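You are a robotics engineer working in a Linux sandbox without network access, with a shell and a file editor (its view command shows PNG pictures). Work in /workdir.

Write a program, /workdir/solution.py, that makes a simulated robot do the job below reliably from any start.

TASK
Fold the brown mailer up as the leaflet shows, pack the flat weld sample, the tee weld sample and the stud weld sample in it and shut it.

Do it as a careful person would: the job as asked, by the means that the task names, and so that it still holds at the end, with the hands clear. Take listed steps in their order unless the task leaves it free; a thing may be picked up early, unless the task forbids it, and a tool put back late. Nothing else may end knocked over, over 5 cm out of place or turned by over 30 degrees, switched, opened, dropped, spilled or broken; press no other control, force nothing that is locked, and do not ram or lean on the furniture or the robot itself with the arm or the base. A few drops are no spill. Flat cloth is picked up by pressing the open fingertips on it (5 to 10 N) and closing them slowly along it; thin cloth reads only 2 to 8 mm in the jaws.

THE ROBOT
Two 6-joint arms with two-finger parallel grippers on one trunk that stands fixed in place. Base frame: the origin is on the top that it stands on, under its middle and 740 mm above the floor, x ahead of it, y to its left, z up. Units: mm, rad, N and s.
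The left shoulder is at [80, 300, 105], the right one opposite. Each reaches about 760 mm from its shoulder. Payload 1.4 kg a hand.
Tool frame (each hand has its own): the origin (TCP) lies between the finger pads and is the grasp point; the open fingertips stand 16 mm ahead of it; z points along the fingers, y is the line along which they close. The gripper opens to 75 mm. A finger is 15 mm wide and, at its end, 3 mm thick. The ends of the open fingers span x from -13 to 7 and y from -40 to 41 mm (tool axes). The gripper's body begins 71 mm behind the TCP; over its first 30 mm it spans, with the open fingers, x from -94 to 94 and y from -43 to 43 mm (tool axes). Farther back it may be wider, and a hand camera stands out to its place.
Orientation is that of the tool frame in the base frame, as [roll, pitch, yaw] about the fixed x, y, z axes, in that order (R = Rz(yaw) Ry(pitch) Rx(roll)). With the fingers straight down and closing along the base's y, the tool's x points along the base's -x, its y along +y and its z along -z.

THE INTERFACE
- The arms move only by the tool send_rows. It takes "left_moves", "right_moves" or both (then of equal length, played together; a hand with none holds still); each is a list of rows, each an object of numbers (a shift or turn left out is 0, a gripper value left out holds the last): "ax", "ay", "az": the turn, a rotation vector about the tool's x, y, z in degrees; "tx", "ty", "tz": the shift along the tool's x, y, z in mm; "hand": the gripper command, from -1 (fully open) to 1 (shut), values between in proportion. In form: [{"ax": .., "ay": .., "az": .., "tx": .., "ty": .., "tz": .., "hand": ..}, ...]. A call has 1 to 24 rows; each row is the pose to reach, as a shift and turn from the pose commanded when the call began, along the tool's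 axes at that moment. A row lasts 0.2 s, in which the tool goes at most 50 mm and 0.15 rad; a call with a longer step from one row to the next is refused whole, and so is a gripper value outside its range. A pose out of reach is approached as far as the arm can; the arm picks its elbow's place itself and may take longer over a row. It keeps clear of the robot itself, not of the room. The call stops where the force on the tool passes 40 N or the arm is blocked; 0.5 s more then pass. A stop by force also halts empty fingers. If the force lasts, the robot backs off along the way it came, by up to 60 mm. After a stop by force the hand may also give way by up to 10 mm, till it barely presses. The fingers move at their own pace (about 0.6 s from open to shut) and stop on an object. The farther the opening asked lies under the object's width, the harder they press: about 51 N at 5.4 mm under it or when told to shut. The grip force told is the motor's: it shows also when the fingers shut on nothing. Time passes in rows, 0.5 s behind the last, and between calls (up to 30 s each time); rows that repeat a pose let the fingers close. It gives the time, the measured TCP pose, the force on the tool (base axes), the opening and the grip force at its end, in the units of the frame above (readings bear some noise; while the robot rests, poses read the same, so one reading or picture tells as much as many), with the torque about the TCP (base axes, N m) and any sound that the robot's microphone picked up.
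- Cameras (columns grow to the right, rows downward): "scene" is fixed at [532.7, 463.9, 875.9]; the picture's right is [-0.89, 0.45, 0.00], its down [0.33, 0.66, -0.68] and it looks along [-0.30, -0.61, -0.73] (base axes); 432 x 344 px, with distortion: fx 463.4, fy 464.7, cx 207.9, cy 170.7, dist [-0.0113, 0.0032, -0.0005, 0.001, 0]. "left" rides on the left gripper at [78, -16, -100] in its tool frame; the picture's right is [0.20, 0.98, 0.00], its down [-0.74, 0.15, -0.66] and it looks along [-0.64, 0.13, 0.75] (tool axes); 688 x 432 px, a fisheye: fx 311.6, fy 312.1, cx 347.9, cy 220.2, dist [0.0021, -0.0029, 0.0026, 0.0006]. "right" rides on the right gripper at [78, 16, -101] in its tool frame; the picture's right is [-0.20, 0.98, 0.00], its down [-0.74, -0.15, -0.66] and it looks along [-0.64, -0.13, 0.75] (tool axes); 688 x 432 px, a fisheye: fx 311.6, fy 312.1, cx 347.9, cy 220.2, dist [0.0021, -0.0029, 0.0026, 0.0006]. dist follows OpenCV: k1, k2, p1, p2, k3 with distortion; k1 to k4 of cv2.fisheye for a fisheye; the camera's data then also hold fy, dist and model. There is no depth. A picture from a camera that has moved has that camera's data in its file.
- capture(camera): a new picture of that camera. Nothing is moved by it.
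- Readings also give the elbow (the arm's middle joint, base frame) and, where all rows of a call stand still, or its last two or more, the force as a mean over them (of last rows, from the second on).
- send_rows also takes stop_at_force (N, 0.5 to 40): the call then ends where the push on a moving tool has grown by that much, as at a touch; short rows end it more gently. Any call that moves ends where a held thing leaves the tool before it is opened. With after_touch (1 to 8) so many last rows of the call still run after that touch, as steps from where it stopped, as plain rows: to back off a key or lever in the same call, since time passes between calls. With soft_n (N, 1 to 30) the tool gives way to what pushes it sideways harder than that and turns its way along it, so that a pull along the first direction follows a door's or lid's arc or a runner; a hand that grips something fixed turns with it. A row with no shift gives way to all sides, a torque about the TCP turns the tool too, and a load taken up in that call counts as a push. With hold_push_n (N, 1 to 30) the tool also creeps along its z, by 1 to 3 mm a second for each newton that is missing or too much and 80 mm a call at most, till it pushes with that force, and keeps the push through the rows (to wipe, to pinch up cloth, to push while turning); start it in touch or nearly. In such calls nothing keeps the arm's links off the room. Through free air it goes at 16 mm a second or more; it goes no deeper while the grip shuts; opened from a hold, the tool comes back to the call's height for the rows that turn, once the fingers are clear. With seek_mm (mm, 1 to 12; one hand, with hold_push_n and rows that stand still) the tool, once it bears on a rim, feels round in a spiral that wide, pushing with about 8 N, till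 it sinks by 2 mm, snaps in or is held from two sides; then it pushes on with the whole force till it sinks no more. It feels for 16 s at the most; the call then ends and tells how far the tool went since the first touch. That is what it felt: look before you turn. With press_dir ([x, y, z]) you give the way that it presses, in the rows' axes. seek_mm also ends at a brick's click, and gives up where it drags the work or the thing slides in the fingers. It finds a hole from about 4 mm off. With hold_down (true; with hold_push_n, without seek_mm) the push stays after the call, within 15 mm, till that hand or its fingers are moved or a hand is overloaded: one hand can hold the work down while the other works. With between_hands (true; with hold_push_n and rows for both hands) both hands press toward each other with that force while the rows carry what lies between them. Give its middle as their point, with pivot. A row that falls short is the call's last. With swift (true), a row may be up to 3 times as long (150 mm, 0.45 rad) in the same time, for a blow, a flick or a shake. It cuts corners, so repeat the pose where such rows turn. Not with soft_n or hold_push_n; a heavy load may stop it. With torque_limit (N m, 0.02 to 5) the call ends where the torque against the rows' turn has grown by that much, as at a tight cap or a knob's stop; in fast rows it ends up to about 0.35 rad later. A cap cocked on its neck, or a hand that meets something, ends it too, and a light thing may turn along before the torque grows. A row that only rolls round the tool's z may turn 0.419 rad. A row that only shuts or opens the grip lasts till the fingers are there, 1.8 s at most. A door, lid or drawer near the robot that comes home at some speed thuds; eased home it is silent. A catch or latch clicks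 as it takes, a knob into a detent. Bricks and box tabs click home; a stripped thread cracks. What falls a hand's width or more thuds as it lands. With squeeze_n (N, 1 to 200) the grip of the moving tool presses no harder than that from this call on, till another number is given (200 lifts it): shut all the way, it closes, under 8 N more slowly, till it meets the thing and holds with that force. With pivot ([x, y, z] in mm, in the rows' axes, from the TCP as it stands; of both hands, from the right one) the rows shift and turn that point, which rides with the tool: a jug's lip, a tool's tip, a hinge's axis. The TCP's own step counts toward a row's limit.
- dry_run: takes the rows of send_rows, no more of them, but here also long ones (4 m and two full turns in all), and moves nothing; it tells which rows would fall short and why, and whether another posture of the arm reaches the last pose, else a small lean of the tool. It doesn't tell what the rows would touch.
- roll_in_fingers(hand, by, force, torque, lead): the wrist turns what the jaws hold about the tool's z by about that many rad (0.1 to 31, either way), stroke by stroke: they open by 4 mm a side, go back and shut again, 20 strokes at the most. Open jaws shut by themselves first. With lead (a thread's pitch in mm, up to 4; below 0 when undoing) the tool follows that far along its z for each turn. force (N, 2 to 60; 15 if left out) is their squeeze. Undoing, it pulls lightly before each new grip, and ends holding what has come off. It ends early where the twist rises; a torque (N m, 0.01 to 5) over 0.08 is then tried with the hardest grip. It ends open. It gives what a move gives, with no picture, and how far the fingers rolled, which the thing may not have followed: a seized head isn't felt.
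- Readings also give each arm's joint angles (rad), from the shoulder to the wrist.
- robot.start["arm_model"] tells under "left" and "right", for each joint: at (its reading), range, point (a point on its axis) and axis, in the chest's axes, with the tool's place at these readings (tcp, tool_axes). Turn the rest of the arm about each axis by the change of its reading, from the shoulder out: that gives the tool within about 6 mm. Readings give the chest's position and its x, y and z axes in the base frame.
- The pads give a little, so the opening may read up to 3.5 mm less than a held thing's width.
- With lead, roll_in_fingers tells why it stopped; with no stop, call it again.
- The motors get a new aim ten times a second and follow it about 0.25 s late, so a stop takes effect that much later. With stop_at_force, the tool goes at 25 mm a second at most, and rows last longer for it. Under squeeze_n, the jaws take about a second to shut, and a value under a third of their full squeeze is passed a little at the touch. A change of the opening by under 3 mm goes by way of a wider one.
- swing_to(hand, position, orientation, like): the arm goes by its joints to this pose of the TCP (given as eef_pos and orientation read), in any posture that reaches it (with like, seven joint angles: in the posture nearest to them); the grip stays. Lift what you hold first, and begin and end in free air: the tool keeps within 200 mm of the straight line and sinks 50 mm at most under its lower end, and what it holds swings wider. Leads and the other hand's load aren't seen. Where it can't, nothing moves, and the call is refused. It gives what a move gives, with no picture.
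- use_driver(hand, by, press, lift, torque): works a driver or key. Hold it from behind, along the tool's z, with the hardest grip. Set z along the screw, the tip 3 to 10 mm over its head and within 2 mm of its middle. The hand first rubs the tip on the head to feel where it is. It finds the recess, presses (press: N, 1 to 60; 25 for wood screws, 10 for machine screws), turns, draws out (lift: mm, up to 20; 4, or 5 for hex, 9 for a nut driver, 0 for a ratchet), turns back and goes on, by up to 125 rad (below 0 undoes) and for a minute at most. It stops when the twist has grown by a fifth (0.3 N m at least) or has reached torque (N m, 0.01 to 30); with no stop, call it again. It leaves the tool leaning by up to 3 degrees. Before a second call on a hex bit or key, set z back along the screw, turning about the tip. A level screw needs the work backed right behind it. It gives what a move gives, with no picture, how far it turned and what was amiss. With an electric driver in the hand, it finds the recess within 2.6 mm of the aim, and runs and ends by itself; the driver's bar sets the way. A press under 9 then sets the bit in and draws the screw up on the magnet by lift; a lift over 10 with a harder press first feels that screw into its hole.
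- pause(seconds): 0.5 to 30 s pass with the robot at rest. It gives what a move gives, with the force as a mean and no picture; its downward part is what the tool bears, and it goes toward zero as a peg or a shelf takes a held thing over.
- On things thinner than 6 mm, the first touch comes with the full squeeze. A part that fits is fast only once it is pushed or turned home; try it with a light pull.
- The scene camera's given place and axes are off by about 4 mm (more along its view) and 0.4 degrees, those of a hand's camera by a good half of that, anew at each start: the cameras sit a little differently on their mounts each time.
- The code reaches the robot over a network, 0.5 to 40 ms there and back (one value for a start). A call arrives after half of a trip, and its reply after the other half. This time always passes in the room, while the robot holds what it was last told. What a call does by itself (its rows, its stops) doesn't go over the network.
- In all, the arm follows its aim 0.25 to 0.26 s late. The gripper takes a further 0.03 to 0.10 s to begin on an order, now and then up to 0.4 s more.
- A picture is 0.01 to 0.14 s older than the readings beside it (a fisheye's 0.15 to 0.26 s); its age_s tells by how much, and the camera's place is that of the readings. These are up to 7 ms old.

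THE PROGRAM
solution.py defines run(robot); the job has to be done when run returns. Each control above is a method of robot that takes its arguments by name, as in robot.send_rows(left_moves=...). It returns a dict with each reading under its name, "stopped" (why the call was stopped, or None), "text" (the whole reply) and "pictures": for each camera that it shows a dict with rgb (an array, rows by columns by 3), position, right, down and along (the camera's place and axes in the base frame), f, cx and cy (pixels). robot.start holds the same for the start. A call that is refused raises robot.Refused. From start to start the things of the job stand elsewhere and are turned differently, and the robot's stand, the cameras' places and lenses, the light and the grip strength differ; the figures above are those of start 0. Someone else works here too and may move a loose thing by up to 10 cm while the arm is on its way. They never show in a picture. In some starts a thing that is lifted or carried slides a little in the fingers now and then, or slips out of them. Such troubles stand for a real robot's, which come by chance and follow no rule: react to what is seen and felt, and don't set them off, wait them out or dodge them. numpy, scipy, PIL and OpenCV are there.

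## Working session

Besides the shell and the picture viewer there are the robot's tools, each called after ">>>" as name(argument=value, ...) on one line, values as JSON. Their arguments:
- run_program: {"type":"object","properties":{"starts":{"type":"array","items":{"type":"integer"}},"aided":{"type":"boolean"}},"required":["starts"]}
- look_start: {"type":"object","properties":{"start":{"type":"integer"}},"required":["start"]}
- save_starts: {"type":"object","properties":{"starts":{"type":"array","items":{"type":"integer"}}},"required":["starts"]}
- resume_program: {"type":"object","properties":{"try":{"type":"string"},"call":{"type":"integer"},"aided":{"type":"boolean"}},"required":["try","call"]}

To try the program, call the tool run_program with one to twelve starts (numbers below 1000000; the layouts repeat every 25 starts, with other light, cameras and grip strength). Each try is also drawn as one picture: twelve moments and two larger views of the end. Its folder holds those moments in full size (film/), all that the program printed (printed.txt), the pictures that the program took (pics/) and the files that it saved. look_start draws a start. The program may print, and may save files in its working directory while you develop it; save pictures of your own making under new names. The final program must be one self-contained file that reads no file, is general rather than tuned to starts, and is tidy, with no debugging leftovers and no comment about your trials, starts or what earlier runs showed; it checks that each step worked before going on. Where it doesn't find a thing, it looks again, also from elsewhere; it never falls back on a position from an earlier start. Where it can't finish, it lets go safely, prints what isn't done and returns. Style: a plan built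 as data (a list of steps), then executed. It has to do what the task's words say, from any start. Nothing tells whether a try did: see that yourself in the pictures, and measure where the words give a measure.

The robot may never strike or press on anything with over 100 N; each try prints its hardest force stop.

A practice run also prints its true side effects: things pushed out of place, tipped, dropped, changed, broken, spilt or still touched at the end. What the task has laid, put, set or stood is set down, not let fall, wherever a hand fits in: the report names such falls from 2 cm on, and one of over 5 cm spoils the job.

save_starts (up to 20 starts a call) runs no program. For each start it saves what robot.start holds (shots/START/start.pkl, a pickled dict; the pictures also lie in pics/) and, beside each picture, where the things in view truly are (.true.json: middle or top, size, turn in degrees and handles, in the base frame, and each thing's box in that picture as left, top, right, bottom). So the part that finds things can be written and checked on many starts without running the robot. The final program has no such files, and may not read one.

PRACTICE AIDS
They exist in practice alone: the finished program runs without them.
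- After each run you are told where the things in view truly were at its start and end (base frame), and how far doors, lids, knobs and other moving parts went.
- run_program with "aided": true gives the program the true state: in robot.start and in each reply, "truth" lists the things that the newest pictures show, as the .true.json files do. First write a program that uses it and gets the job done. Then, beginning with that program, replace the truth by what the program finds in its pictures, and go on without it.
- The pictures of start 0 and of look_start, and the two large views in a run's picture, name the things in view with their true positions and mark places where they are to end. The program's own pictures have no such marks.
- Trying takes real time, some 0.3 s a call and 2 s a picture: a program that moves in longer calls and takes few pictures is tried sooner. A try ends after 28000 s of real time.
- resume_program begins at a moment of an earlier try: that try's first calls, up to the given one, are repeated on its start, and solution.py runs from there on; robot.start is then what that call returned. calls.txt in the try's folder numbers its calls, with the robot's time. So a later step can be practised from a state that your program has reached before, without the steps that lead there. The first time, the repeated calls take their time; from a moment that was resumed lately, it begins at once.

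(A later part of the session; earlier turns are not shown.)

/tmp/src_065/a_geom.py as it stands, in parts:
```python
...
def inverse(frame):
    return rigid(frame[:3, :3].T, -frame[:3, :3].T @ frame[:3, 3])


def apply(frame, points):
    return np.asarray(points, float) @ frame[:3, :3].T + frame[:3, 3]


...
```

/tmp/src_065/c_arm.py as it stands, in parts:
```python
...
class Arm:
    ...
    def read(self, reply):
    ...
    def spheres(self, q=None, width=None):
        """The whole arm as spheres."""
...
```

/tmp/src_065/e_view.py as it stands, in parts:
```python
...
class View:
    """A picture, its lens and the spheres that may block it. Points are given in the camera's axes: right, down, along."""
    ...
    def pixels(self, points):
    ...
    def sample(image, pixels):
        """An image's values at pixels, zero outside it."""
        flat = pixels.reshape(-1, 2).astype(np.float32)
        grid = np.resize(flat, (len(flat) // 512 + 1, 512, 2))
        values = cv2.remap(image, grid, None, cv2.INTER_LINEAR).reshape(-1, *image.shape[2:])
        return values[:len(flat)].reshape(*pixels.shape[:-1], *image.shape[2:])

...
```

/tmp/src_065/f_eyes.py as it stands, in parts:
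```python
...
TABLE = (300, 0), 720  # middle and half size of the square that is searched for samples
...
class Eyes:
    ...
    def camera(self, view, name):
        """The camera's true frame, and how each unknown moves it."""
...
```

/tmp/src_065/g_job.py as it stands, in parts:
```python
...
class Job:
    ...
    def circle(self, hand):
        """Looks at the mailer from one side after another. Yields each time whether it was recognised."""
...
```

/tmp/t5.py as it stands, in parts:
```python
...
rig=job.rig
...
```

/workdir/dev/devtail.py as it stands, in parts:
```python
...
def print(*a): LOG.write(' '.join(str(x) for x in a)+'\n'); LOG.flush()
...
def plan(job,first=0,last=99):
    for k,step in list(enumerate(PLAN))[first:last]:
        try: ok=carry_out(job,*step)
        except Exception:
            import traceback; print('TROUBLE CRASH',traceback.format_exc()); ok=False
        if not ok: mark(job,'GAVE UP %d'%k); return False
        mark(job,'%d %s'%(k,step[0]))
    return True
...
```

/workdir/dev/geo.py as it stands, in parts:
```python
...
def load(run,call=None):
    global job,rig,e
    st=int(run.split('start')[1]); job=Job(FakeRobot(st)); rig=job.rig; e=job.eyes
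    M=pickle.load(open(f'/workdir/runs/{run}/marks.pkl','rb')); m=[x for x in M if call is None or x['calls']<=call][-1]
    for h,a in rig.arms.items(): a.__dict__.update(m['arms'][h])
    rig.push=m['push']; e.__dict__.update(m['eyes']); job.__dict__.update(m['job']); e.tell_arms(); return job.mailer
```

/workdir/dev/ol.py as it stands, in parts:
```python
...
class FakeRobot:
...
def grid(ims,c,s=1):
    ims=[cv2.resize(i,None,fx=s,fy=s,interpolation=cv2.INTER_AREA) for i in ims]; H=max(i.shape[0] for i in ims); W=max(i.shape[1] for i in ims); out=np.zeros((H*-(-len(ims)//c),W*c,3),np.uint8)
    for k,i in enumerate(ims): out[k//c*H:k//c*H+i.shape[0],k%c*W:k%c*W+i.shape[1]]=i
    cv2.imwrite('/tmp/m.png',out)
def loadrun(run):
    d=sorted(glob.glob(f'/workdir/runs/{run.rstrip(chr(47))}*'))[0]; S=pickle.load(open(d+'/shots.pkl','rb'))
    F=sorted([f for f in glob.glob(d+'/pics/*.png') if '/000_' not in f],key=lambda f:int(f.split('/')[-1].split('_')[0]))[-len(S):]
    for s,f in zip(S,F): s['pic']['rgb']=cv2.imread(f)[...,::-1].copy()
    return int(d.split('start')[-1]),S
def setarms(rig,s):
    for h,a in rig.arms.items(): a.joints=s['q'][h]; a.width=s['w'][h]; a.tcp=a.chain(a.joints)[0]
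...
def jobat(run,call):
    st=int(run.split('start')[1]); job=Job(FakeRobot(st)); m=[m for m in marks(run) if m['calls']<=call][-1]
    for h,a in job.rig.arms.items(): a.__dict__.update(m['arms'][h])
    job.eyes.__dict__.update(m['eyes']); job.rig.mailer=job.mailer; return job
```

```bash
cd /workdir && cat /tmp/t6.py; cat src/d_rig.py src/e_view.py; ls runs | tail -30
```

```text
exec(open('/workdir/dev/ol.py').read())
ims=[]
for run,call in (("065_start2",47),("065_start2",79),("065_start2",138),("064_start2",284)):
    job=jobat(run,call); t=job.eyes.table; print(job.eyes.noted)
    im=np.zeros(t.shape+(3,),np.uint8); im[t>0]=(200,200,200); im[t<0]=(0,0,160)
    g=np.stack(np.meshgrid(np.arange(t.shape[0])*5+300-720,np.arange(t.shape[1])*5-720,[0],indexing='ij'),-1)[:,:,0].astype(float)
    f=job.eyes.free(g); im[(f>0)&(t<=0)]=(0,200,200)
    w=job.in_the_way(g); im[w]=im[w]//2+np.array((80,40,0),np.uint8)
    for n in SAMPLES:
        p=job.eyes.sample(n)
        if p is not None: cv2.circle(im,(int((p[1]+720)/5),int((p[0]+420)/5)),3,(0,255,0),-1)
    ims.append(im[50:190][::-1,::-1].copy())
st,S=loadrun('065_start2')
ims=[cv2.resize(i,None,fx=2,fy=2,interpolation=cv2.INTER_NEAREST) for i in ims]+[cv2.resize(s['pic']['rgb'][...,::-1],(446,280)) for s in S if 47<s['call']<66][:4]
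print([(s['call'],s['cam']) for s in S if s['call']<80])
grid(ims,2,1)

# ---------------------------------------------------------------- moving

ROW_MM, ROW_DEGREES = 42, 7.5
GIVE = 0.12  # mm / N, of the links and pads
NO_PUSH = np.zeros(3)
OVER = 90  # mm, the height at which the fingertips pass over the work


def other(hand):
    return HANDS[hand == "left"]


class Rig:
    """Moves the fingertips to poses in the base frame."""

    def __init__(self, robot):
        self.robot = robot
        self.arms = {hand: Arm(robot.start, hand) for hand in HANDS}
        self.push = dict.fromkeys(HANDS, NO_PUSH)
        self.came_by = dict.fromkeys(HANDS, [])
        self.sounds = []
        self.mailer = Mailer()
        self.random = np.random.default_rng(0)

    def take(self, reply):
        for arm in self.arms.values():
            arm.read(reply)
        self.sounds += re.findall(r"\w+", str(reply.get("heard", "")))
        return reply

    def spheres(self):
        return np.vstack([POLE] + [arm.spheres() for arm in self.arms.values()])

    def send(self, hand, frames, widths=None, **options):
        """Plays tool frames, one a row, with one opening or one for each. Gives why that ended early, or None."""
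        arm = self.arms[hand]
        rows = []
        for before, frame, width in zip([arm.commanded] + frames, frames, np.broadcast_to(widths, len(frames))):
            mm, degrees = apart(before, frame)
            n = int(max(mm / 48, degrees / 8.3)) + 1
            rows += [(between(before, frame, (i + 1) / n), width) for i in range(n)]
        for first in range(0, len(rows), 24):
            moves = []
            for frame, width in rows[first:first + 24]:
                step = inverse(arm.commanded) @ frame
                values = np.r_[step[:3, 3], np.degrees(turn_of(step[:3, :3]))]
                moves.append(dict(zip(("tx", "ty", "tz", "ax", "ay", "az"), values.tolist())))
                if width is not None:
                    moves[-1]["hand"] = float(1 - np.clip(width, 0, 75) / 37.5)
            reply = self.take(self.robot.send_rows(**{hand + "_moves": moves}, **options))
            arm.commanded = frame
            stop = reply["stopped"] or next((str(value) for key, value in reply.items() if "reach" in key), None)
            if reply["stopped"]:
                self.resume(other(hand))
            if stop and "left the tool" in stop and not len(arm.load):
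                arm.commanded = arm.tcp
                done = first + int(re.search(r"row (\d+)", stop).group(1)) - 1
                return self.send(hand, *map(list, zip(*rows[done:])), **options)
            if stop:
                arm.commanded, arm.goal, arm.trim, self.push[hand] = arm.tcp, arm.tip(), np.zeros(6), NO_PUSH
                return stop
        return None

    def resume(self, hand):
        """A stop also ends the other hand's push, so that is taken up again."""
        arm, push = self.arms[hand], self.push[hand]
        arm.commanded, self.push[hand] = arm.tcp, NO_PUSH
        if push.any():
            self.move(hand, [arm.goal], push=push)

    def command(self, hand, tip, push, near):
        """The joint command for the fingertips to be at a pose and push with a force."""
        arm = self.arms[hand]
        q, miss = arm.nearest(shift(*(GIVE * push)) @ tip, near)
        if miss > 15:
            raise Trouble("a pose is out of the %s arm's reach" % hand)
        return arm.within(q + arm.trim + arm.lean_for(q, tip[:3, 3], push))

    def move(self, hand, tips, widths=None, push=NO_PUSH, mm=30, degrees=6, rest=0, **options):
        """Goes in straight lines through poses; the push is reached at the first of them."""
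        arm = self.arms[hand]
        rows, q, push = [], arm.joints, np.asarray(push, float)
        for tip, width in zip(tips, np.broadcast_to(widths, len(tips))):
            distance, angle = apart(arm.goal, tip)
            n = int(max(distance / mm, angle / degrees, np.linalg.norm(push - self.push[hand]) / 7)) + 1
            for part in np.arange(1, n + 1) / n:
                q = self.command(hand, between(arm.goal, tip, part), self.push[hand] * (1 - part) + push * part, q)
                rows.append((arm.chain(q)[0], width))
            arm.goal, self.push[hand] = tip, push
        return self.send(hand, *map(list, zip(*rows, *rows[-1:] * rest)), **options)

    def grip(self, hand, width, squeeze=200):
        """Works the jaws where the hand stands. Gives the opening."""
        arm = self.arms[hand]
        self.send(hand, [arm.commanded] * 2, width, squeeze_n=squeeze)
        return arm.width

    def settle(self, hand, mm=2):
        """Leads the command until the soft joints have the fingertips at their goal."""
        arm = self.arms[hand]
        for _ in range(3):
            error = arm.nearest(arm.goal, arm.joints)[0] - arm.joints
            if max(apart(arm.tip(), arm.tip(arm.joints + error))) < mm:
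                break
            arm.trim = np.clip(arm.trim + 0.75 * error, -0.08, 0.08)
            self.move(hand, [arm.goal], push=self.push[hand], rest=1)

    def rise(self, hand, height, width=None):
        """Straight up till the fingertips have that height."""
        arm = self.arms[hand]
        if self.push[hand].any():
            self.move(hand, [shift(z=8) @ arm.goal])
        arm.trim = np.zeros(6)
        if arm.goal[2, 3] < height - 8:
            self.move(hand, [shift(z=height - arm.goal[2, 3]) @ arm.goal], width)

    def margin(self, hand, q, width, others=POLE, touched=()):
        """The room left in a posture: to other things, the arms' roots, the table, the stand's rear and the mailer."""
        spheres = self.arms[hand].spheres(q, width)
        return min(clearance(spheres, others), clearance(spheres[:-13], spheres[-5:]) - 15, off_feet(spheres[:-13]) - 3,
                   10 + min(z - radius for _, _, z, radius in spheres[:-1] if radius > 14),
                   80 + min(x - radius + 0.35 * z for x, _, z, radius in spheres[:-2]),
                   *self.mailer.distances(spheres, touched).values())

    def route(self, hand, last, over, width):
        """Joint angles, one set a row, on a clear way to a posture that keeps the fingertips above a height."""
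        arm = self.arms[hand]
        first = arm.solve(arm.commanded, arm.joints)[0]
        others = np.vstack([POLE, self.arms[other(hand)].spheres()])
        floor = min(over, arm.tip(first)[2, 3], arm.tip(last)[2, 3])

        ends = [(q, self.margin(hand, q, width, others) - 2) for q in (first, last)]

        def margin(q):
            wanted = min(22, *(room + 30 * np.abs(q - end)[:3].max() for end, room in ends))
            return min(self.margin(hand, q, width, others), arm.tip(q)[2, 3] - floor + 35) - wanted

        def rows(a, b):
            tips = [arm.tip(q) for q in np.linspace(a, b, 5)]
            mm, degrees = 4 * np.max(list(map(apart, tips, tips[1:])), 0)
            return list(np.linspace(a, b, int(max(mm / ROW_MM, degrees / ROW_DEGREES)) + 2)[1:])

        if all(margin(q) > 0 for q in rows(first, last)):
            return rows(first, last)
        along = np.linspace(first, last, 5)
        vias = [arm.nearest(shift(*(unit(arm.tip(q)[:3, 3] * (1, 1, 0) - arm.foot) * out + up * UP))
                            @ arm.tip(q), q)[0] for q in along for out, up in ((-120, 30), (-60, 30), (0, 60), (80, 40))]
        vias += self.came_by[hand][::-2][:12]
        for enough in (0, -8, -8, -16, -16):
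            scatter = self.random.normal(0, (0.25, 0.3, 0.35, 0.3, 0.3, 0.3), (100, 6))
            scattered = arm.within(np.repeat(along, 20, 0) + scatter)
            nodes = np.array([first, last] + [q for q in chain(vias, scattered) if margin(q) > enough + 3])
            lengths = np.linalg.norm((nodes[:, None] - nodes) * (1, 1, 1, 0.5, 0.5, 0.3), axis=2) ** 1.2 + 0.1
            clear = set()
            for _ in range(150):
                before, way = dijkstra(lengths, indices=1, return_predecessors=True)[1], [0]
                while before[way[-1]] >= 0:
                    way.append(before[way[-1]])
                if way[-1] != 1:
                    break
                for a, b in zip(way, way[1:]):
                    if (a, b) not in clear and not all(margin(q) > enough for q in rows(nodes[a], nodes[b])):
                        lengths[a, b] = lengths[b, a] = 0
                        break
                    clear.add((a, b))
                else:
                    return [q for a, b in zip(way, way[1:]) for q in rows(nodes[a], nodes[b])]
        raise Trouble("there is no clear way for the %s hand" % hand)

    def travel(self, hand, tip, width=None, over=OVER, push=NO_PUSH):
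        """Goes by the joints to a pose, with the fingertips kept above the work on the way."""
        arm = self.arms[hand]
        for extra in (0, 30, 60):
            self.rise(hand, over + extra)
            arm.trim, self.push[hand] = np.zeros(6), NO_PUSH
            last = arm.nearest(shift(z=max(0, over - tip[2, 3])) @ tip, arm.readings_for(tip)[0])[0]
            way = self.came_by[hand] = self.route(hand, last, over + extra, max(arm.width, width or 0))
            arm.goal = arm.tip(last)
            stop = self.send(hand, [arm.chain(q)[0] for q in way], width, squeeze_n=200)
            if not stop or apart(arm.tip(), arm.tip(last))[0] < 25:
                break
        else:
            raise Trouble("the %s hand was stopped on its way: %s" % (hand, stop))
        if apart(arm.goal, tip)[0] > 1 or push.any():
            self.move(hand, [tip], push=push)

    def make_way(self, hand, tips, swept=POLE[:0]):
        """Swings the other arm aside, as far as these poses and further swept spheres need it."""
        arm, idle = self.arms[hand], self.arms[other(hand)]
        needed = [arm.within(arm.readings_for(tip)[0]) for tip in tips]
        needed += [arm.joints + (needed[0] - arm.joints) * part for part in (0.33, 0.67)]
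        taken = np.vstack([arm.spheres(q, 75) for q in needed] + [swept])
        if clearance(idle.spheres()[:-5], taken) > 70 or self.push[idle.name].any():
            return
        for aside in (idle.aside(degrees) for degrees in range(5, 90, 16)):
            if clearance(idle.spheres(idle.readings_for(aside)[0])[:-5], taken) > 80:
                break
        self.travel(idle.name, aside, over=130)

    def wait(self, seconds):
        self.take(self.robot.pause(seconds=seconds))

    def room(self, hand, tips, touched=HINGES, width=20):
        """How well an arm can take these poses: the least margin of its joints (rad / 100) and to obstacles (mm)."""
        arm, least, before = self.arms[hand], np.inf, None
        fixed = np.vstack([POLE, [(*self.arms[other(hand)].points[0][:2], z, 72) for z in (50, 110, 170)]])
        for tip in tips:
            q, room = arm.readings_for(tip)
            if room < -0.3 or before is not None and np.abs(q - before).max() > 2.6:
                return -99
            least, before = min(least, 100 * room + 4, self.margin(hand, q, width, fixed, touched)), q
        return least

    def choose(self, ways, hands=HANDS, touched=HINGES, width=20):
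        """From ways, which map keys to poses, the better ones first: a hand, a key and the hand's way round."""
        tried = []
        for key, tips in ways.items():
            tried += [(self.room(hand, [tip @ flip for tip in tips], touched, width), hand, key, flip)
                      for hand in hands for flip in (np.eye(4), HALF_TURN)]
            room, *best = max(tried, key=lambda option: option[0])
            if room > 12:
                break
        if room < -8:
            raise Trouble("neither arm has room for this step")
        return best

# ---------------------------------------------------------------- pictures

class View:
    """A picture, its lens and the spheres that may block it. Points are given in the camera's axes: right, down, along."""

    def __init__(self, picture, blockers=POLE):
        self.blockers = blockers
        self.rgb = picture["rgb"].astype(np.float32)
        self.focus = np.array([picture["f"], picture["fy"]])
        self.middle = np.array([picture["cx"], picture["cy"]])
        self.bend, self.fisheye = picture["dist"], picture["model"] == "fisheye"
        axes = np.array([picture["right"], picture["down"], picture["along"]]).T
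        u, _, v = np.linalg.svd(axes)
        self.given = rigid(u @ v, picture["position"])
        self.grey = self.rgb.mean(2)
        self.level = np.log(self.grey + 6)
        self.slopes = {}
        self.smooth = cv2.GaussianBlur(self.rgb, (0, 0), 0.7)
        red, _, blue = self.smooth[self.grey > 40].T
        self.warm = np.percentile((red - blue) / (red + blue + 20), 88)
        warmth = cv2.GaussianBlur(3 * self.rgb[..., 0] - 2 * self.rgb[..., 2], (0, 0), 1)
        dark = (warmth < 0.68 * np.percentile(self.grey, 70)).astype(np.uint8)
        dark = cv2.morphologyEx(dark, cv2.MORPH_OPEN, np.ones((9, 9) if self.fisheye else (4, 4), np.uint8))
        self.usable = 1 - cv2.dilate(dark, np.ones((9, 9), np.uint8)).astype(np.float32)

    def pixels(self, points):
        x, y, z = np.moveaxis(points, -1, 0)
        k = self.bend
        if self.fisheye:
            off = np.hypot(x, y) + 1e-9
            angle = np.arctan2(off, z)
            square = np.minimum(angle ** 2, 2)
            scale = angle * (1 + square * (k[0] + square * (k[1] + square * (k[2] + square * k[3])))) / off
            u, v = x * scale, y * scale
        else:
            x, y = x / np.maximum(z, 1), y / np.maximum(z, 1)
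            square = np.minimum(x * x + y * y, 2)
            scale = 1 + square * (k[0] + square * (k[1] + square * k[4]))
            u = x * scale + 2 * k[2] * x * y + k[3] * (square + 2 * x * x)
            v = y * scale + k[2] * (square + 2 * y * y) + 2 * k[3] * x * y
        return np.stack([u, v], -1) * self.focus + self.middle

    @staticmethod
    def sample(image, pixels):
        """An image's values at pixels, zero outside it."""
        flat = pixels.reshape(-1, 2).astype(np.float32)
        grid = np.resize(flat, (len(flat) // 512 + 1, 512, 2))
        values = cv2.remap(image, grid, None, cv2.INTER_LINEAR).reshape(-1, *image.shape[2:])
        return values[:len(flat)].reshape(*pixels.shape[:-1], *image.shape[2:])

    def slope(self, pixels, normals, blur):
        """The step in log brightness at pixels, across lines with these normals."""
        if blur not in self.slopes:
            smooth = cv2.GaussianBlur(self.level, (0, 0), blur)
            self.slopes[blur] = np.dstack(np.gradient(smooth)[::-1]) * 2.5 * np.hypot(blur, 1)
        return (self.sample(self.slopes[blur], pixels) * normals).sum(-1)

    def fingertip(self, near):
        """The pixel of the fingertip's end near a pixel, or None where it doesn't stand out."""
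        left, top = np.round(near - 20).astype(int)
        patch = cv2.resize(cv2.GaussianBlur(self.grey, (0, 0), 0.7)[top:top + 41, left:left + 41], None, fx=4, fy=4)
        finger, behind = np.percentile(patch[110:], 8), np.median(patch[:80])
        _, labels, sizes, _ = cv2.connectedComponentsWithStats((patch < (finger + behind) / 2).astype(np.uint8))
        if behind < 1.5 * finger or len(sizes) < 2:
            return None
        rows, columns = np.nonzero(labels == 1 + sizes[1:, cv2.CC_STAT_AREA].argmax())
        end = rows < rows.min() + 12
        if rows.min() < 8 or np.ptp(columns[end]) > 56:
            return None
        return (np.array([columns[end].mean(), rows.min()]) - 1.5) / 4 + (left, top)
063_start24
063_start3
063_start4
063_start6
063_start8
063_start9
064_start13
064_start15
064_start16
064_start19
064_start2
064_start20
064_start21
064_start23
064_start24
064_start3
064_start7
064_start9
065_start0
065_start1
065_start12
065_start13
065_start15
065_start17
065_start2
065_start20
065_start21
065_start24
065_start3
065_start5
```

```bash
cd /workdir && cat src/c_arm.py; cat dev/ol.py; cat dev/devtail.py; cat /tmp/e1.py
```

```text
# ---------------------------------------------------------------- the arms
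# All hand poses are those of the point between the fingertips, with the tool's axes.

JOINTS = [0, 1, 3, 4, 5, 6]
FINGERTIP = shift(1.5, 0, 16)
HALF_TURN = turn(UP, 180)
STRAIGHT_ELBOW = 0.45
STIFFNESS = np.array([300, 450, 450, 11, 12, 11.0])  # N m / rad, of the joints' servos
FLEX = np.array([0, 0.5, 0, 10, 10, 10]) / 1000  # rad / N m, unseen by the motors
POLE = np.array([(0, 0, 20, 50), (0, 0, 60, 40)] + [(0, 0, z, 20) for z in range(100, 600, 30)], float)
FOOT = (62, 300), (42, 106)  # middle and half size of the plate that an arm stands on


def hand_spheres(width, side):
    """The hand as spheres (x, y, z, radius) in the tool frame."""
    spheres = [(-80, 0, -102, 15), (10, 4 * side, -118, 8), (35, 8 * side, -113, 8), (58, 12 * side, -108, 8),
               (81, 16 * side, -103, 16)]
    spheres += [(-44, 0, z, 31) for z in (-110, -140, -172)] + [(x, 0, -76, 18) for x in (-5, -42, -78)]
    for sign in (-1, 1):
        spheres += [(x, sign * max(32, width / 2 + 20), -74, 17) for x in (-5, -42, -78)]
        spheres += [(x, sign * (width / 2 + r - 2), z, r) for x, z, r in (
            (4, 13, 3), (-2, 13, 3), (3, 5, 4), (-7, 5, 4), (2, -7, 6), (-15, -7, 6), (0, -24, 9), (-26, -24, 9),
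            (-3, -45, 13), (-28, -45, 13), (-50, -50, 11))]
    return np.array(spheres, float)


def clearance(a, b):
    return (np.linalg.norm(a[:, None, :3] - b[None, :, :3], axis=2) - a[:, None, 3] - b[None, :, 3]).min()


def off_feet(spheres):
    """How far spheres keep from the plates that the arms stand on."""
    beside = np.abs(np.c_[spheres[:, 0], np.abs(spheres[:, 1])] - FOOT[0]) - FOOT[1]
    return (np.linalg.norm(np.c_[beside, spheres[:, 2] - 10].clip(0), axis=1) - spheres[:, 3]).min()


class Arm:
    """One arm's kinematics, with the errors of its joints and its footing that the pictures have shown."""

    def __init__(self, start, name):
        model, chest = start["arm_model"][name], np.array(start["chest position"])
        self.name, self.side = name, 1 if name == "right" else -1
        self.home = np.array(model["at"])[JOINTS]
        self.range = np.array(model["range"])[JOINTS]
        self.range[2, 0] = STRAIGHT_ELBOW
        self.points = np.array(model["point"])[JOINTS] + chest
        self.axes = np.array([unit(axis) for axis in np.array(model["axis"])[JOINTS]])
        u, _, v = np.linalg.svd(np.array(model["tool_axes"]).T)
        self.tool = rigid(u @ v, np.array(model["tcp"]) + chest)
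        self.foot = self.points[0] * (1, 1, 0)
        self.offsets, self.footing = np.zeros(6), np.eye(4)
        self.trim, self.load = np.zeros(6), POLE[:0]
        self.joints = self.home
        self.read(start)
        self.commanded, self.goal = self.tcp, self.tip()

    def read(self, reply):
        name = self.name
        self.tcp = rigid(Rotation.from_euler("xyz", reply[name + "_orientation"]).as_matrix(),
                         reply[name + "_eef_pos"])
        self.joints = self.solve(self.tcp, np.array(reply[name + "_joint angles"])[JOINTS])[0]
        self.width = reply[name + "_width"]
        self.gripping = self.width > 1 and reply[name + "_finger_force"] > 3
        self.force = np.array(reply[name + "_contact_force"])

    def chain(self, q):
        """The tool frame, and each joint's point and axis."""
        matrix, offset, points, axes = np.eye(3), np.zeros(3), [], []
        for point, axis, angle in zip(self.points, self.axes, q - self.home):
            points.append(matrix @ point + offset)
            axes.append(matrix @ axis)
            matrix = matrix @ rotation(axis * angle)
            offset = points[-1] - matrix @ point
        return rigid(matrix, offset) @ self.tool, np.array(points), np.array(axes)

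    def solve(self, tcp, q, slack=0.4, stiff=200):
        """Joint angles near q, and up to some slack past their ends, for a tool frame; and the error left."""
        low, high = self.range[:, 0] - slack, self.range[:, 1] + slack
        low[2] = self.range[2, 0]
        for _ in range(60):
            now, points, axes = self.chain(q)
            error = np.r_[tcp[:3, 3] - now[:3, 3], stiff * turn_of(tcp[:3, :3] @ now[:3, :3].T)]
            jacobian = np.vstack([np.cross(axes, now[:3, 3] - points).T, stiff * axes.T])
            free = np.ones(6, bool)
            for _ in range(2):
                step = (jacobian * free).T @ np.linalg.solve(jacobian * free @ jacobian.T + 9 * np.eye(6), error)
                free &= ~((q <= low) & (step < 0) | (q >= high) & (step > 0))
            if np.abs(step).max() < 1e-4:
                break
            q = np.clip(q + step * min(1, 0.4 / np.abs(step).max()), low, high)
        return q, error

    def within(self, q):
        return np.clip(q, self.range[:, 0] + 0.012, self.range[:, 1] - 0.012)

    def sag(self, q):
        """How far the links' weight bends the joints beyond their readings."""
        tcp, points, axes = self.chain(q)
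        masses = ((1.3, points[1:3].mean(0), 2), (1.0, points[2:4].mean(0), 3), (0.45, points[3:5].mean(0), 4),
                  (0.4, points[5], 5), (0.8, apply(tcp, (-35, 0, -80)), 6))
        torque = np.zeros(6)
        for mass, middle, n in masses:
            torque[:n] -= 9.81e-3 * mass * np.cross(axes[:n], middle - points[:n])[:, 2]
        return FLEX * torque

    def tip(self, q=None):
        """Where the fingertips truly are at these readings."""
        q = self.joints if q is None else q
        return self.footing @ self.chain(q + self.offsets + self.sag(q))[0] @ FINGERTIP

    def readings_for(self, tip):
        """The readings at which the fingertips are at a pose, and the room left to the joints' ends."""
        tcp, q = inverse(self.footing) @ tip @ inverse(FINGERTIP), self.home.copy()
        away = tcp[:3, 3] - 200 * tcp[:3, 2] - self.points[0]
        q[0] = self.axes[0, 2] * np.arctan2(away[1], away[0])
        now, _, axes = self.chain(q)
        q[5] = np.clip(turn_of(tcp[:3, :3] @ now[:3, :3].T) @ axes[5], -2, 2)
        q, error = self.solve(tcp, q)
        q = q - self.offsets - self.sag(q)
        return q, min(*(q - self.range[:, 0]), *(self.range[:, 1] - q), 0.5 - np.linalg.norm(error) / 2)

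    def nearest(self, tip, q):
        """Readings near q for a pose, the hand leaning where a joint is at its end; and how far they miss it."""
        bend = self.offsets + self.sag(q)
        true = copy(self)
        true.home, true.tool = self.home - bend, self.tool @ FINGERTIP
        q, error = true.solve(inverse(self.footing) @ tip, self.within(q), -0.012, 15)
        return q, np.linalg.norm(error[:3])

    def aside(self, degrees):
        """A pose in the air, with the arm swung outward by an angle."""
        out = apply(turn(UP, -degrees * self.side), AHEAD)
        return pose(self.foot + 270 * out + 140 * UP, 0.2 * out - UP, -out)

    def lean_for(self, q, point, force):
        """How far the command has to lead the joints for the hand to push with a force at a point."""
        _, points, axes = self.chain(q)
        return np.cross(axes, point - points) @ force / 1000 / STIFFNESS

    def spheres(self, q=None, width=None):
        """The whole arm as spheres."""
        tcp, points, axes = self.chain((self.joints if q is None else q) + self.offsets)
        tcp, points = self.footing @ tcp, apply(self.footing, points)
        hand = np.vstack([self.load, hand_spheres(self.width if width is None else width, self.side)])
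        motor = axes[4] * np.sign((points[4] - points[5]) @ axes[4])
        wrist = points[4] - motor * ((points[4] - points[5]) @ motor)
        links = [(*(wrist + 55 * motor), 34), (*(wrist + 82 * motor), 34), (*points[3], 46),
                 (*((points[3] + wrist + 50 * motor) / 2), 36), (*points[2], 48)]
        links += [(*(points[2] + (points[3] - points[2]) * part), 38) for part in (0.2, 0.4, 0.6, 0.8)]
        links += [(*(points[1] + (points[2] - points[1]) * part), 36) for part in (0.8, 0.6, 0.4, 0.2)]
        links += [(*points[1], 48), (*points[0][:2], 40, 45)]
        return np.vstack([np.c_[apply(tcp, hand[:, :3]), hand[:, 3]], links])
# offline helpers
import glob,pickle,json,time,sys
exec(''.join(open(f).read() for f in sorted(glob.glob('/workdir/src/[a-y]_*.py'))))
np.set_printoptions(suppress=True,precision=1,linewidth=200)
class FakeRobot:
    def __init__(s,start): s.start=pickle.load(open(f'/workdir/shots/{start%25}/start.pkl','rb'))
def truth0(start):
    T={}
    for f in glob.glob(f'/workdir/shots/{start}/pics/*.true.json'):
        t=json.load(open(f)); t=t if isinstance(t,list) else t['things']
        T.update({x['name']:x for x in t})
    return T
def draw(eyes,view,name):
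    im=np.ascontiguousarray(view.rgb[...,::-1].astype(np.uint8)); e=eyes.edges(view,name)
    if len(e.at):
        o,s=eyes.matches(view,e,1.5*e.noise+.6)
        for a,f,c in zip(e.at,s.max(1)>0,e.cut): cv2.circle(im,tuple(int(v) for v in np.round(a*8)),7,((0,255,0) if c else (255,200,0)) if f else (0,0,255),-1,cv2.LINE_AA,3)
    return im
def grid(ims,c,s=1):
    ims=[cv2.resize(i,None,fx=s,fy=s,interpolation=cv2.INTER_AREA) for i in ims]; H=max(i.shape[0] for i in ims); W=max(i.shape[1] for i in ims); out=np.zeros((H*-(-len(ims)//c),W*c,3),np.uint8)
    for k,i in enumerate(ims): out[k//c*H:k//c*H+i.shape[0],k%c*W:k%c*W+i.shape[1]]=i
    cv2.imwrite('/tmp/m.png',out)
def loadrun(run):
    d=sorted(glob.glob(f'/workdir/runs/{run.rstrip(chr(47))}*'))[0]; S=pickle.load(open(d+'/shots.pkl','rb'))
    F=sorted([f for f in glob.glob(d+'/pics/*.png') if '/000_' not in f],key=lambda f:int(f.split('/')[-1].split('_')[0]))[-len(S):]
    for s,f in zip(S,F): s['pic']['rgb']=cv2.imread(f)[...,::-1].copy()
    return int(d.split('start')[-1]),S
def setarms(rig,s):
    for h,a in rig.arms.items(): a.joints=s['q'][h]; a.width=s['w'][h]; a.tcp=a.chain(a.joints)[0]
def marks(run):
    with open(sorted(glob.glob(f'/workdir/runs/{run}*'))[0]+'/marks.pkl','rb') as f:
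        while f.peek(1):
            m=pickle.load(f); m['eyes']['table']=m['eyes']['table'].astype(float); yield m
def jobat(run,call):
    st=int(run.split('start')[1]); job=Job(FakeRobot(st)); m=[m for m in marks(run) if m['calls']<=call][-1]
    for h,a in job.rig.arms.items(): a.__dict__.update(m['arms'][h])
    job.eyes.__dict__.update(m['eyes']); job.rig.mailer=job.mailer; return job

# ================= DEV =================
import pickle, os
np.set_printoptions(suppress=True, precision=1, linewidth=200)
LOG=open('log.txt','w')
def print(*a): LOG.write(' '.join(str(x) for x in a)+'\n'); LOG.flush()
NAMES={'front wall':'front','back wall':'back','lid':'lid','tuck flap':'tuck'}
for _s,_n in(('+','right'),('-','left')): NAMES.update({f'{_n} lid wing':'wing'+_s,f'{_n} back ear':'back ear'+_s,f'{_n} front ear':'front ear'+_s,f'{_n} outer wall':'outer'+_s,f'{_n} wall top':'top'+_s,f'{_n} inner wall':'inner'+_s})
CAL={3:dict(right=[0.37,-0.35,1.4,-0.36,0.23,0.03],left=[-1.03,1.58,-1.44,4.2,3.87,0.97])}
class Dev: cap=2050; truth=Mailer(); things={}; seen=set(); shots=[]; marks=[]; calls=0; clock=0; shown={}; V=1; loud=0; tilt=0; z=2
def note_truth(r):
    if 'truth' not in r: return
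    Dev.seen=set()
    place,angles=Dev.truth.place,Dev.truth.angles
    for t in r['truth']:
        n=t['name'].replace('brown mailer ',''); Dev.things[n]=t
        if n in NAMES: angles[NAMES[n]]=t['now']; Dev.seen.add(NAMES[n])
        if n=='brown mailer': place=np.array([*t['centre'][:2],t['yaw']],float); Dev.tilt=t['tilt']; Dev.z=t['centre'][2]; Dev.seen.add('floor')
    Dev.truth=Mailer(place,angles)
def changes():
    out=[]; p=Dev.truth.place; o=Dev.shown.get('p')
    if o is None or np.hypot(*(p-o)[:2])>1.5 or abs(p[2]-o[2])>1.5: Dev.shown['p']=p.copy(); out.append('M%d,%d,%d'%tuple(p))
    if Dev.tilt>1 or Dev.z>3: out.append(f't{Dev.tilt}z{Dev.z:.0f}')
    for n,a in Dev.truth.angles.items():
        if abs(a-Dev.shown.get(n,0))>1.9: Dev.shown[n]=a; out.append(f"{n.replace('front ear','fe').replace('back ear','be')}={a:.0f}")
    for n in('flat','tee','stud'):
        t=Dev.things.get(n+' weld sample')
        if t:
            c=np.array(t['centre']); k=apply(inverse(Dev.truth.frame),c); inside=max(abs(k[0])-80,abs(k[1])-52)<0; c=k if inside else c
            if np.linalg.norm(c-Dev.shown.setdefault(n,c))>3: Dev.shown[n]=c; out.append('%s%s%s/%d/t%d'%(n,'@' if inside else ':',I(c),wrap(t['yaw']-inside*p[2]),t['tilt']))
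    return ' '.join(out)
def I(v): return ','.join('%d'%round(x) for x in v)
_take=Rig.take
def take(s,r):
    Dev.reply=r; Dev.calls+=1; Dev.clock=r['clock']; note_truth(r); n=len(s.sounds); _take(s,r)
    odd=[(k,v) for k,v in r.items() if not k.startswith(('left_','right_','chest','clock','text','stopped','truth','pictures','stops so')) and 'allow a turn' not in k]
    if odd: print('  ',odd)
    return r
Rig.take=take
_send=Rig.send
def send(s,hand,frames,width=None,**o):
    a=s.arms[hand]; g=a.goal; stop=_send(s,hand,frames,width,**o); M=inverse(Dev.truth.frame); c=changes()
    gap=clearance(s.arms['left'].spheres(),s.arms['right'].spheres())
    if Dev.V>1 or c or Dev.loud or stop or gap<10: print(Dev.calls,hand[0],I(apply(M,g[:3,3])),'e',I(M[:3,:3]@(a.tip()[:3,3]-g[:3,3])),'F',I(M[:3,:3]@a.force),'w%.1f/%d'%(a.width,Dev.reply[hand+'_finger_force']),c,'GAP%d'%gap if gap<10 else '',('STOP '+stop[:90]) if stop else '')
    return stop
Rig.send=send
_wait=Rig.wait
def wait(s,t): _wait(s,t); c=changes(); c and print(Dev.calls,'wait',c)
Rig.wait=wait
def mark(job,label):
    rig=job.rig; label and print('==',Dev.calls,label,'t=%.0f'%Dev.clock)
    Dev.marks.append(dict(calls=Dev.calls,clock=Dev.clock,label=label,arms={h:dict(a.__dict__) for h,a in rig.arms.items()},push=dict(rig.push),eyes={k:v for k,v in job.eyes.__dict__.items() if k not in('rig','last')},job={k:v for k,v in job.__dict__.items() if k not in('rig','eyes')},truth=(Dev.truth.place.copy(),dict(Dev.truth.angles)),things=dict(Dev.things)))
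    m=Dev.marks[-1]; m['eyes']['table']=m['eyes']['table'].astype(np.int8)
    with open('marks.pkl','ab') as f: pickle.dump(m,f)
    Dev.marks[:]=[dict(label=label or '')]
def marks_of(run):
    with open(f'/workdir/runs/{run}/marks.pkl','rb') as f:
        while f.peek(1):
            m=pickle.load(f); m['eyes']['table']=m['eyes']['table'].astype(float); yield m
def begin(robot,run=None):
    import glob
    if run: robot.start.setdefault('arm_model',pickle.load(open('/workdir/shots/%d/start.pkl'%(int(run.split('start')[1])%25),'rb'))['arm_model'])
    note_truth(robot.start); job=Dev.job=Job(robot)
    if run:
        m=[m for m in marks_of(run) if m['clock']<robot.start['clock']+.3][-1]
        for h,a in job.rig.arms.items(): a.__dict__.update(m['arms'][h])
        job.rig.push=m['push']; job.eyes.__dict__.update(m['eyes']); job.__dict__.update(m['job']); Dev.calls=m['calls']; Dev.truth=Mailer(*m['truth']); Dev.things=m['things']; note_truth(robot.start); Dev.clock=m['clock']; changes(); job.rig.mailer=job.mailer
    return job
def do(job,steps):
    try:
        for s in steps: getattr(job,s[0])(*s[1:]); mark(job,s[:3])
    except Trouble as e: print('TROUBLE',e); mark(job,'trouble')
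_recover=Job.recover
def recover(s,c): print('TROUBLE recover'); mark(s,None); _recover(s,c); mark(s,'recovered')
Job.recover=recover
def plan(job,first=0,last=99):
    for k,step in list(enumerate(PLAN))[first:last]:
        try: ok=carry_out(job,*step)
        except Exception:
            import traceback; print('TROUBLE CRASH',traceback.format_exc()); ok=False
        if not ok: mark(job,'GAVE UP %d'%k); return False
        mark(job,'%d %s'%(k,step[0]))
    return True
_in=Eyes.samples_in
def samples_in(s,p):
    f=_in(s,p); out=''
    for n,(fit,pl) in f.items():
        k=Dev.things.get(n+' weld sample')
        out+=' %s %.2f'%(n,fit)+(' d'+I([pl[0]-k['centre'][0],pl[1]-k['centre'][1],wrap(pl[2]-k['yaw']-(90 if n=='tee' else 0),PERIOD[n])]) if k else '')
    print(Dev.calls,'samples',out); return f
Eyes.samples_in=samples_in
_etake=Eyes.take
def etake(s,cam):
    rig=s.rig; real=rig.robot; got=[]
    class Spy:
        def __getattr__(_,k): return getattr(real,k)
        def capture(_,**k): got.append(real.capture(**k)); return got[0]
    rig.robot=Spy()
    try: v=_etake(s,cam)
    finally: rig.robot=real
    r=got[0]; Dev.calls+=1; note_truth(r)
    Dev.shots.append(dict(call=Dev.calls,cam=cam,pic={k:v for k,v in r['pictures'][cam].items() if k!='rgb'},q={h:a.joints.copy() for h,a in rig.arms.items()},w={h:a.width for h,a in rig.arms.items()},truth=(Dev.truth.place.copy(),dict(Dev.truth.angles)),seen=set(Dev.seen),things=dict(Dev.things),prior=(s.state.copy(),s.doubt.copy()),cases=list(s.cases),warm=v.warm))
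    pickle.dump(Dev.shots,open('shots.pkl','wb'))
    if Dev.clock>Dev.cap: raise SystemError('time cap')
    return v
Eyes.take=etake
_look=Eyes.look
def look(s,cam,*a,**k):
    ok=_look(s,cam,*a,**k); m=s.mailer; T=Dev.truth; Dev.shots[-1]['post']=(s.state.copy(),ok)
    bad=' '.join('%s:%.0f/%.0f'%(n,m.angles[n],T.angles[n]) for n in HINGES if n in Dev.seen and abs(m.angles[n]-T.angles[n])>2.5)
    d=m.place-T.place; d[2]=wrap(d[2])
    print(Dev.calls,'look',cam[0],'' if ok else 'FAILED','s%d'%s.support,'d',I(d),bad,changes()); mark(Dev.job,None); return ok
Eyes.look=look

def which(robot): 
    S=[pickle.load(open('/workdir/shots/%d/start.pkl'%n,'rb')) for n in range(25)]
    return min(range(25),key=lambda n:sum(np.abs(np.subtract(S[n][k],robot.start[k])).sum() for k in('left_eef_pos','right_eef_pos')))

def replay(job,step,n=1):
    """the first n calls of a step were already made in the resumed try"""
    rig=job.rig; real=rig.robot; left=[n]
    class Stub:
        def send_rows(s,**k):
            if not left[0]: raise StopIteration
            left[0]-=1; return real.start
    rig.robot=Stub()
    try: getattr(job,step[0])(*step[1:])
    except StopIteration: pass
    rig.robot=real
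    for a in rig.arms.values(): a.goal=a.tip(a.solve(a.commanded,a.joints)[0]); print('# sync',np.round(apart(a.commanded,a.tcp),1))

import time
_route=Rig.route
def route(s,hand,last,over,width):
    t=time.process_time(); w=_route(s,hand,last,over,width); t=time.process_time()-t
    o=np.vstack([POLE,s.arms[other(hand)].spheres()]); m=min(s.margin(hand,q,width,o) for q in w)
    if t>1.5 or m<8: print('# route',hand[0],len(w),'rows margin %d, %.1fs'%(m,t))
    return w
Rig.route=route

def _loud(name):
    f=getattr(Job,name)
    def g(*a):
        print('--',Dev.calls,name); Dev.loud=1
        try: return f(*a)
        finally: Dev.loud=0
    setattr(Job,name,g)
for _n in('roll_in','lower_lid','press_lid'): _loud(_n)
def run(robot):
    job=begin(robot)
    if not plan(job):
        with suppress(Exception): job.stand_clear()
```

```bash
cd /workdir && python3 - <<'E'
import glob,re
for d in sorted(glob.glob('runs/06[345]_start*')):
    L=open(d+'/log.txt').read().split('\n')
    out=[];last={}
    for l in L:
        for m in re.finditer(r'(flat|tee|stud):(-?\d+),(-?\d+),(-?\d+)/(-?\d+)',l): last[m.group(1)]=m.group(0)
        if l.startswith('==') and ' clear' in l:
            out+=list(last.values())+[l.split()[-1]]; last={}
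    print(d[5:],' '.join(out))
E
python3 - <<'E'
import json,glob
t=json.load(open(glob.glob('/workdir/shots/2/pics/*scene*.true.json')[0])); t=t if isinstance(t,list) else t['things']
print([x['name'] for x in t])
E
```

```text
063_start10 flat:309,-544,9/-135 t=73 tee:65,-552,10/-180 t=258 stud:318,344,12/-80 t=289
063_start11 flat:174,-543,9/115 t=80 tee:63,-506,9/24 t=136 stud:291,280,12/86 t=252
063_start13 flat:311,-393,9/160 t=206 tee:317,391,9/20 t=231 stud:271,-479,11/141 t=260
063_start14 flat:317,277,9/176 t=72 tee:289,-383,9/160 t=102 stud:171,-427,12/-140 t=129
063_start18 flat:336,301,10/-180 t=71 tee:251,492,9/-45 t=174 stud:218,393,11/-59 t=206
063_start2 flat:224,-410,9/-125 t=78 tee:139,-511,9/-70 t=139 stud:274,319,11/94 t=349
063_start24 flat:95,191,9/-7 t=224 tee:223,414,9/35 t=260 stud:319,323,14/95 t=288
063_start3 flat:112,489,9/-15 t=88 tee:319,-392,10/70 t=120
063_start4 flat:265,-470,9/140 t=73 tee:208,-546,11/119 t=99 stud:83,-557,12/5 t=145
063_start6 t=55 t=85 stud:275,418,12/-60 t=111
063_start8 flat:62,466,9/0 t=85 tee:99,-525,9/-81 t=112 stud:201,438,12/135 t=226
063_start9 flat:379,301,9/-90 t=86 tee:294,384,10/109 t=180 stud:229,285,11/84 t=204
064_start13 flat:316,-394,9/-110 t=79 tee:350,275,11/85 t=112 stud:219,-393,12/60 t=143
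064_start15 t=79 t=94 stud:62,600,11/0 t=122
064_start16 flat:308,-417,9/-114 t=80 tee:358,-508,11/-35 t=110 stud:306,388,12/110 t=232
064_start19 t=54 t=96 t=96
064_start2 flat:220,-413,9/55 t=107 tee:138,-510,9/-70 t=148 stud:261,302,11/89 t=452
064_start20 t=93 t=93 t=93
064_start21 flat:288,-522,9/-135 t=75 tee:230,297,10/-180 t=130 stud:315,346,13/100 t=220
064_start23 flat:61,-586,9/0 t=139 tee:333,326,11/-174 t=166 stud:226,330,11/-79 t=234
064_start24 flat:110,465,9/166 t=86 tee:294,-407,9/-25 t=178 stud:218,-358,14/70 t=208
064_start3 flat:111,489,9/-15 t=89 tee:316,-394,11/-20 t=132 stud:244,315,12/-85 t=163
064_start7 t=96 t=96 t=96
064_start9 flat:380,304,9/-89 t=89 tee:289,385,9/-160 t=189 stud:228,285,11/85 t=273
065_start0 flat:229,298,9/-90 t=75 tee:313,345,10/-80 t=163 stud:307,-414,11/64 t=192
065_start1 flat:288,339,9/10 t=126 tee:300,-439,10/60 t=162 stud:207,-517,11/-55 t=191
065_start12 flat:334,323,9/-175 t=120 tee:419,235,9/-10 t=200 stud:231,312,12/-84 t=228
065_start13 flat:334,322,9/5 t=72 tee:228,351,9/-171 t=137 stud:364,411,11/21 t=166
065_start15 t=80 t=96 stud:63,554,11/0 t=124
065_start17 flat:219,-574,9/31 t=79 tee:302,342,9/100 t=169 stud:86,-587,11/-175 t=229
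065_start2 flat:244,-479,9/-135 t=78 tee:159,468,-731/-126 t=119 stud:254,392,12/115 t=212
065_start20 t=93 t=93 t=93
065_start21 flat:244,317,9/95 t=68 tee:320,322,9/95 t=119
065_start24 flat:165,300,9/3 t=487 tee:312,416,9/24 t=528
065_start3 flat:246,406,9/-150 t=70 tee:320,-393,10/71 t=103 stud:57,498,11/-180 t=152
065_start5 t=97 t=97 t=97
['brown mailer', 'flat weld sample', 'brown mailer inside', 'tee weld sample', 'stud weld sample', 'brown mailer left inner wall', 'brown mailer left front ear', 'brown mailer left wall top', 'brown mailer left outer wall', 'brown mailer front wall', 'brown mailer left back ear', 'brown mailer right front ear', 'brown mailer back wall', 'brown mailer left lid wing', 'brown mailer right inner wall', 'brown mailer right outer wall']
```

```bash
cd /workdir && python3 - <<'E'
exec(open('/workdir/dev/ol.py').read())
ims=[]
for n in (0,2,7,13,21,22):
    r=FakeRobot(n); v=View(r.start['pictures']['scene'])
    g=np.stack(np.meshgrid(np.arange(-200,700,3.),np.arange(-700,700,3.),[0.],indexing='ij'),-1)[:,:,0]
    im=v.sample(v.rgb,v.pixels(apply(inverse(v.given),g))).astype(np.uint8)[...,::-1].copy()
    for y in (-450,-406,406,450): cv2.line(im,(int((y+700)/3),0),(int((y+700)/3),299),(0,255,0) if abs(y)==450 else (255,0,0),1)
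    ims.append(im[::-1,::-1].copy())
grid(ims,3,1)
E
```

```text
(no output)
```

View /tmp/m.png

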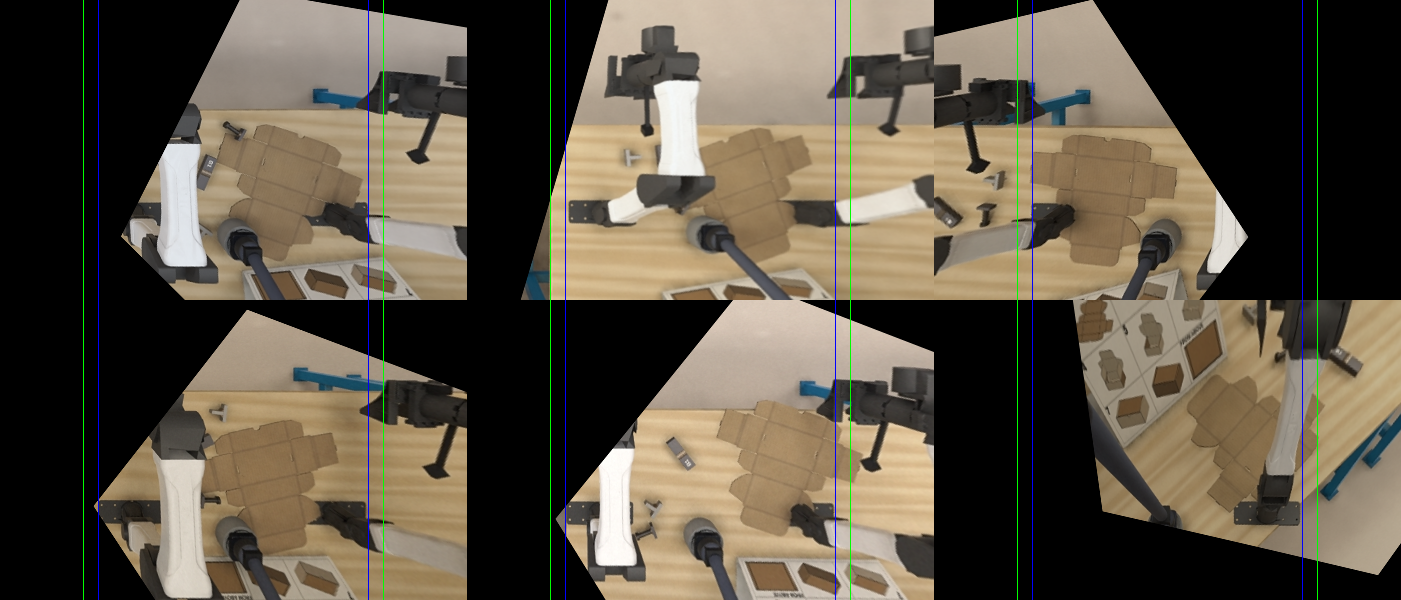

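```bash
cd /workdir && cat /tmp/t5.py; python3 - <<'E'
exec(open('/workdir/dev/ol.py').read())
st,S=loadrun('065_start2')
ims=[]
for s in S:
    if s['call'] in range(45,112) and s['cam']!='scene':
        job=jobat('065_start2',s['call']+1); setarms(job.rig,s); job.eyes.state=s.get('post',s['prior'])[0].copy()
        v=View(s['pic'],job.rig.spheres()); v.warm=s['warm']; job.eyes.last=v,job.eyes.camera(v,s['cam'])[0]
        p=job.eyes.plan(*TABLE,5)
        at=v.pixels(apply(inverse(job.eyes.last[1]),p.ground)); rgb=v.sample(v.smooth,at)
        im=rgb[...,::-1].astype(np.uint8)*p.seen[...,None]
        b=im.copy(); b[p.seen&(p.odd>=.3)]=(0,0,200)
        i,j=int((159+420)/5),int((473+720)/5)
        c=rgb[i,j]; print(s['call'],s['cam'],'warm %.3f'%v.warm,'seen',p.seen[i,j],c,'tint %.3f'%((c[0]-c[2])/(c[0]+c[2]+20)),'wood',rgb[p.wood].mean(0) if p.wood.any() else '')
        if p.seen[i,j]:
            cv2.circle(b,(j,i),3,(0,255,0),-1)
            ims+= [cv2.resize(x[50:190,120:][::-1,::-1].copy(),None,fx=2,fy=2) for x in (im,b)]+[cv2.resize(s['pic']['rgb'][...,::-1],(446,280))]
grid(ims[:12],3,1)
E
```

```text
exec(open('/workdir/dev/ol.py').read())
job=jobat('065_start24',126); job.eyes.sightings['flat']=[(1,(165.,300.,3.))]
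rig=job.rig
for hand in HANDS:
  out=[]
  for along,lean,roll,half in product((28,-28,40,-40),(0,12,25,38,50),(0,16,-16,28,-28,40,-40),(0,180)):
    tip=planar(165,300,3)@grasp('flat',lean,roll,half,along); out.append((round(rig.room(hand,[tip,tip@shift(z=-50)],(),64)),round(100*rig.arms[hand].readings_for(tip)[1]),along,lean,roll,half))
  print(hand,sorted(out)[::-1][:8])
ims=[]
for run,call in (("065_start21",27),("065_start21",83),("065_start21",250)):
    job=jobat(run,call); t=job.eyes.table
    im=np.zeros(t.shape+(3,),np.uint8); im[t>0]=(200,200,200); im[t<0]=(0,0,160)
    g=np.stack(np.meshgrid(np.arange(t.shape[0])*5+300-720,np.arange(t.shape[1])*5-720,[0],indexing='ij'),-1)[:,:,0].astype(float)
    w=job.in_the_way(g); im[w]=im[w]//2+np.array((80,40,0),np.uint8)
    for n in SAMPLES:
        p=job.eyes.sample(n)
        if p is not None: cv2.circle(im,(int((p[1]+720)/5),int((p[0]+420)/5)),3,(0,255,0),-1)
    ims.append(im[50:190][::-1,::-1].copy())
print(job.in_the_way(footprint('stud',(7,166,112))).any(), job.eyes.sample('stud'), [job.best_grasp(h,'stud') for h in HANDS])
grid(ims,2,2)
51 left warm 0.227 seen True [93.7 77.4 64. ] tint 0.167 wood [171.8 147.3 112.4]
55 right warm 0.230 seen False [0. 0. 0.] tint 0.000 wood [199.5 168.8 126.6]
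59 left warm 0.227 seen False [0. 0. 0.] tint 0.000 wood [185.3 155.4 115.3]
63 left warm 0.228 seen False [0. 0. 0.] tint 0.000 wood [175.8 147.6 109.4]
67 left warm 0.228 seen False [0. 0. 0.] tint 0.000 wood [185.2 155.9 116.1]
83 right warm 0.239 seen False [45.5 40.2 35.6] tint 0.098 wood [168.6 139.9 103. ]
87 left warm 0.227 seen True [119.9 101.3  85.2] tint 0.154 wood [200.8 170.7 128.2]
91 right warm 0.219 seen False [0. 0. 0.] tint 0.000 wood [207.7 176.8 133. ]
94 left warm 0.227 seen False [0. 0. 0.] tint 0.000 wood [65.6 55.1 44.7]
97 right warm 0.219 seen False [0. 0. 0.] tint 0.000 wood [195.4 166.6 125.7]
101 left warm 0.239 seen False [0. 0. 0.] tint 0.000 wood [166.9 137.3  99.7]
106 right warm 0.250 seen False [36.8 31.2 25.9] tint 0.132 wood [158.1 128.8  93. ]
110 left warm 0.227 seen False [0. 0. 0.] tint 0.000 wood [203.  172.4 129.8]
```

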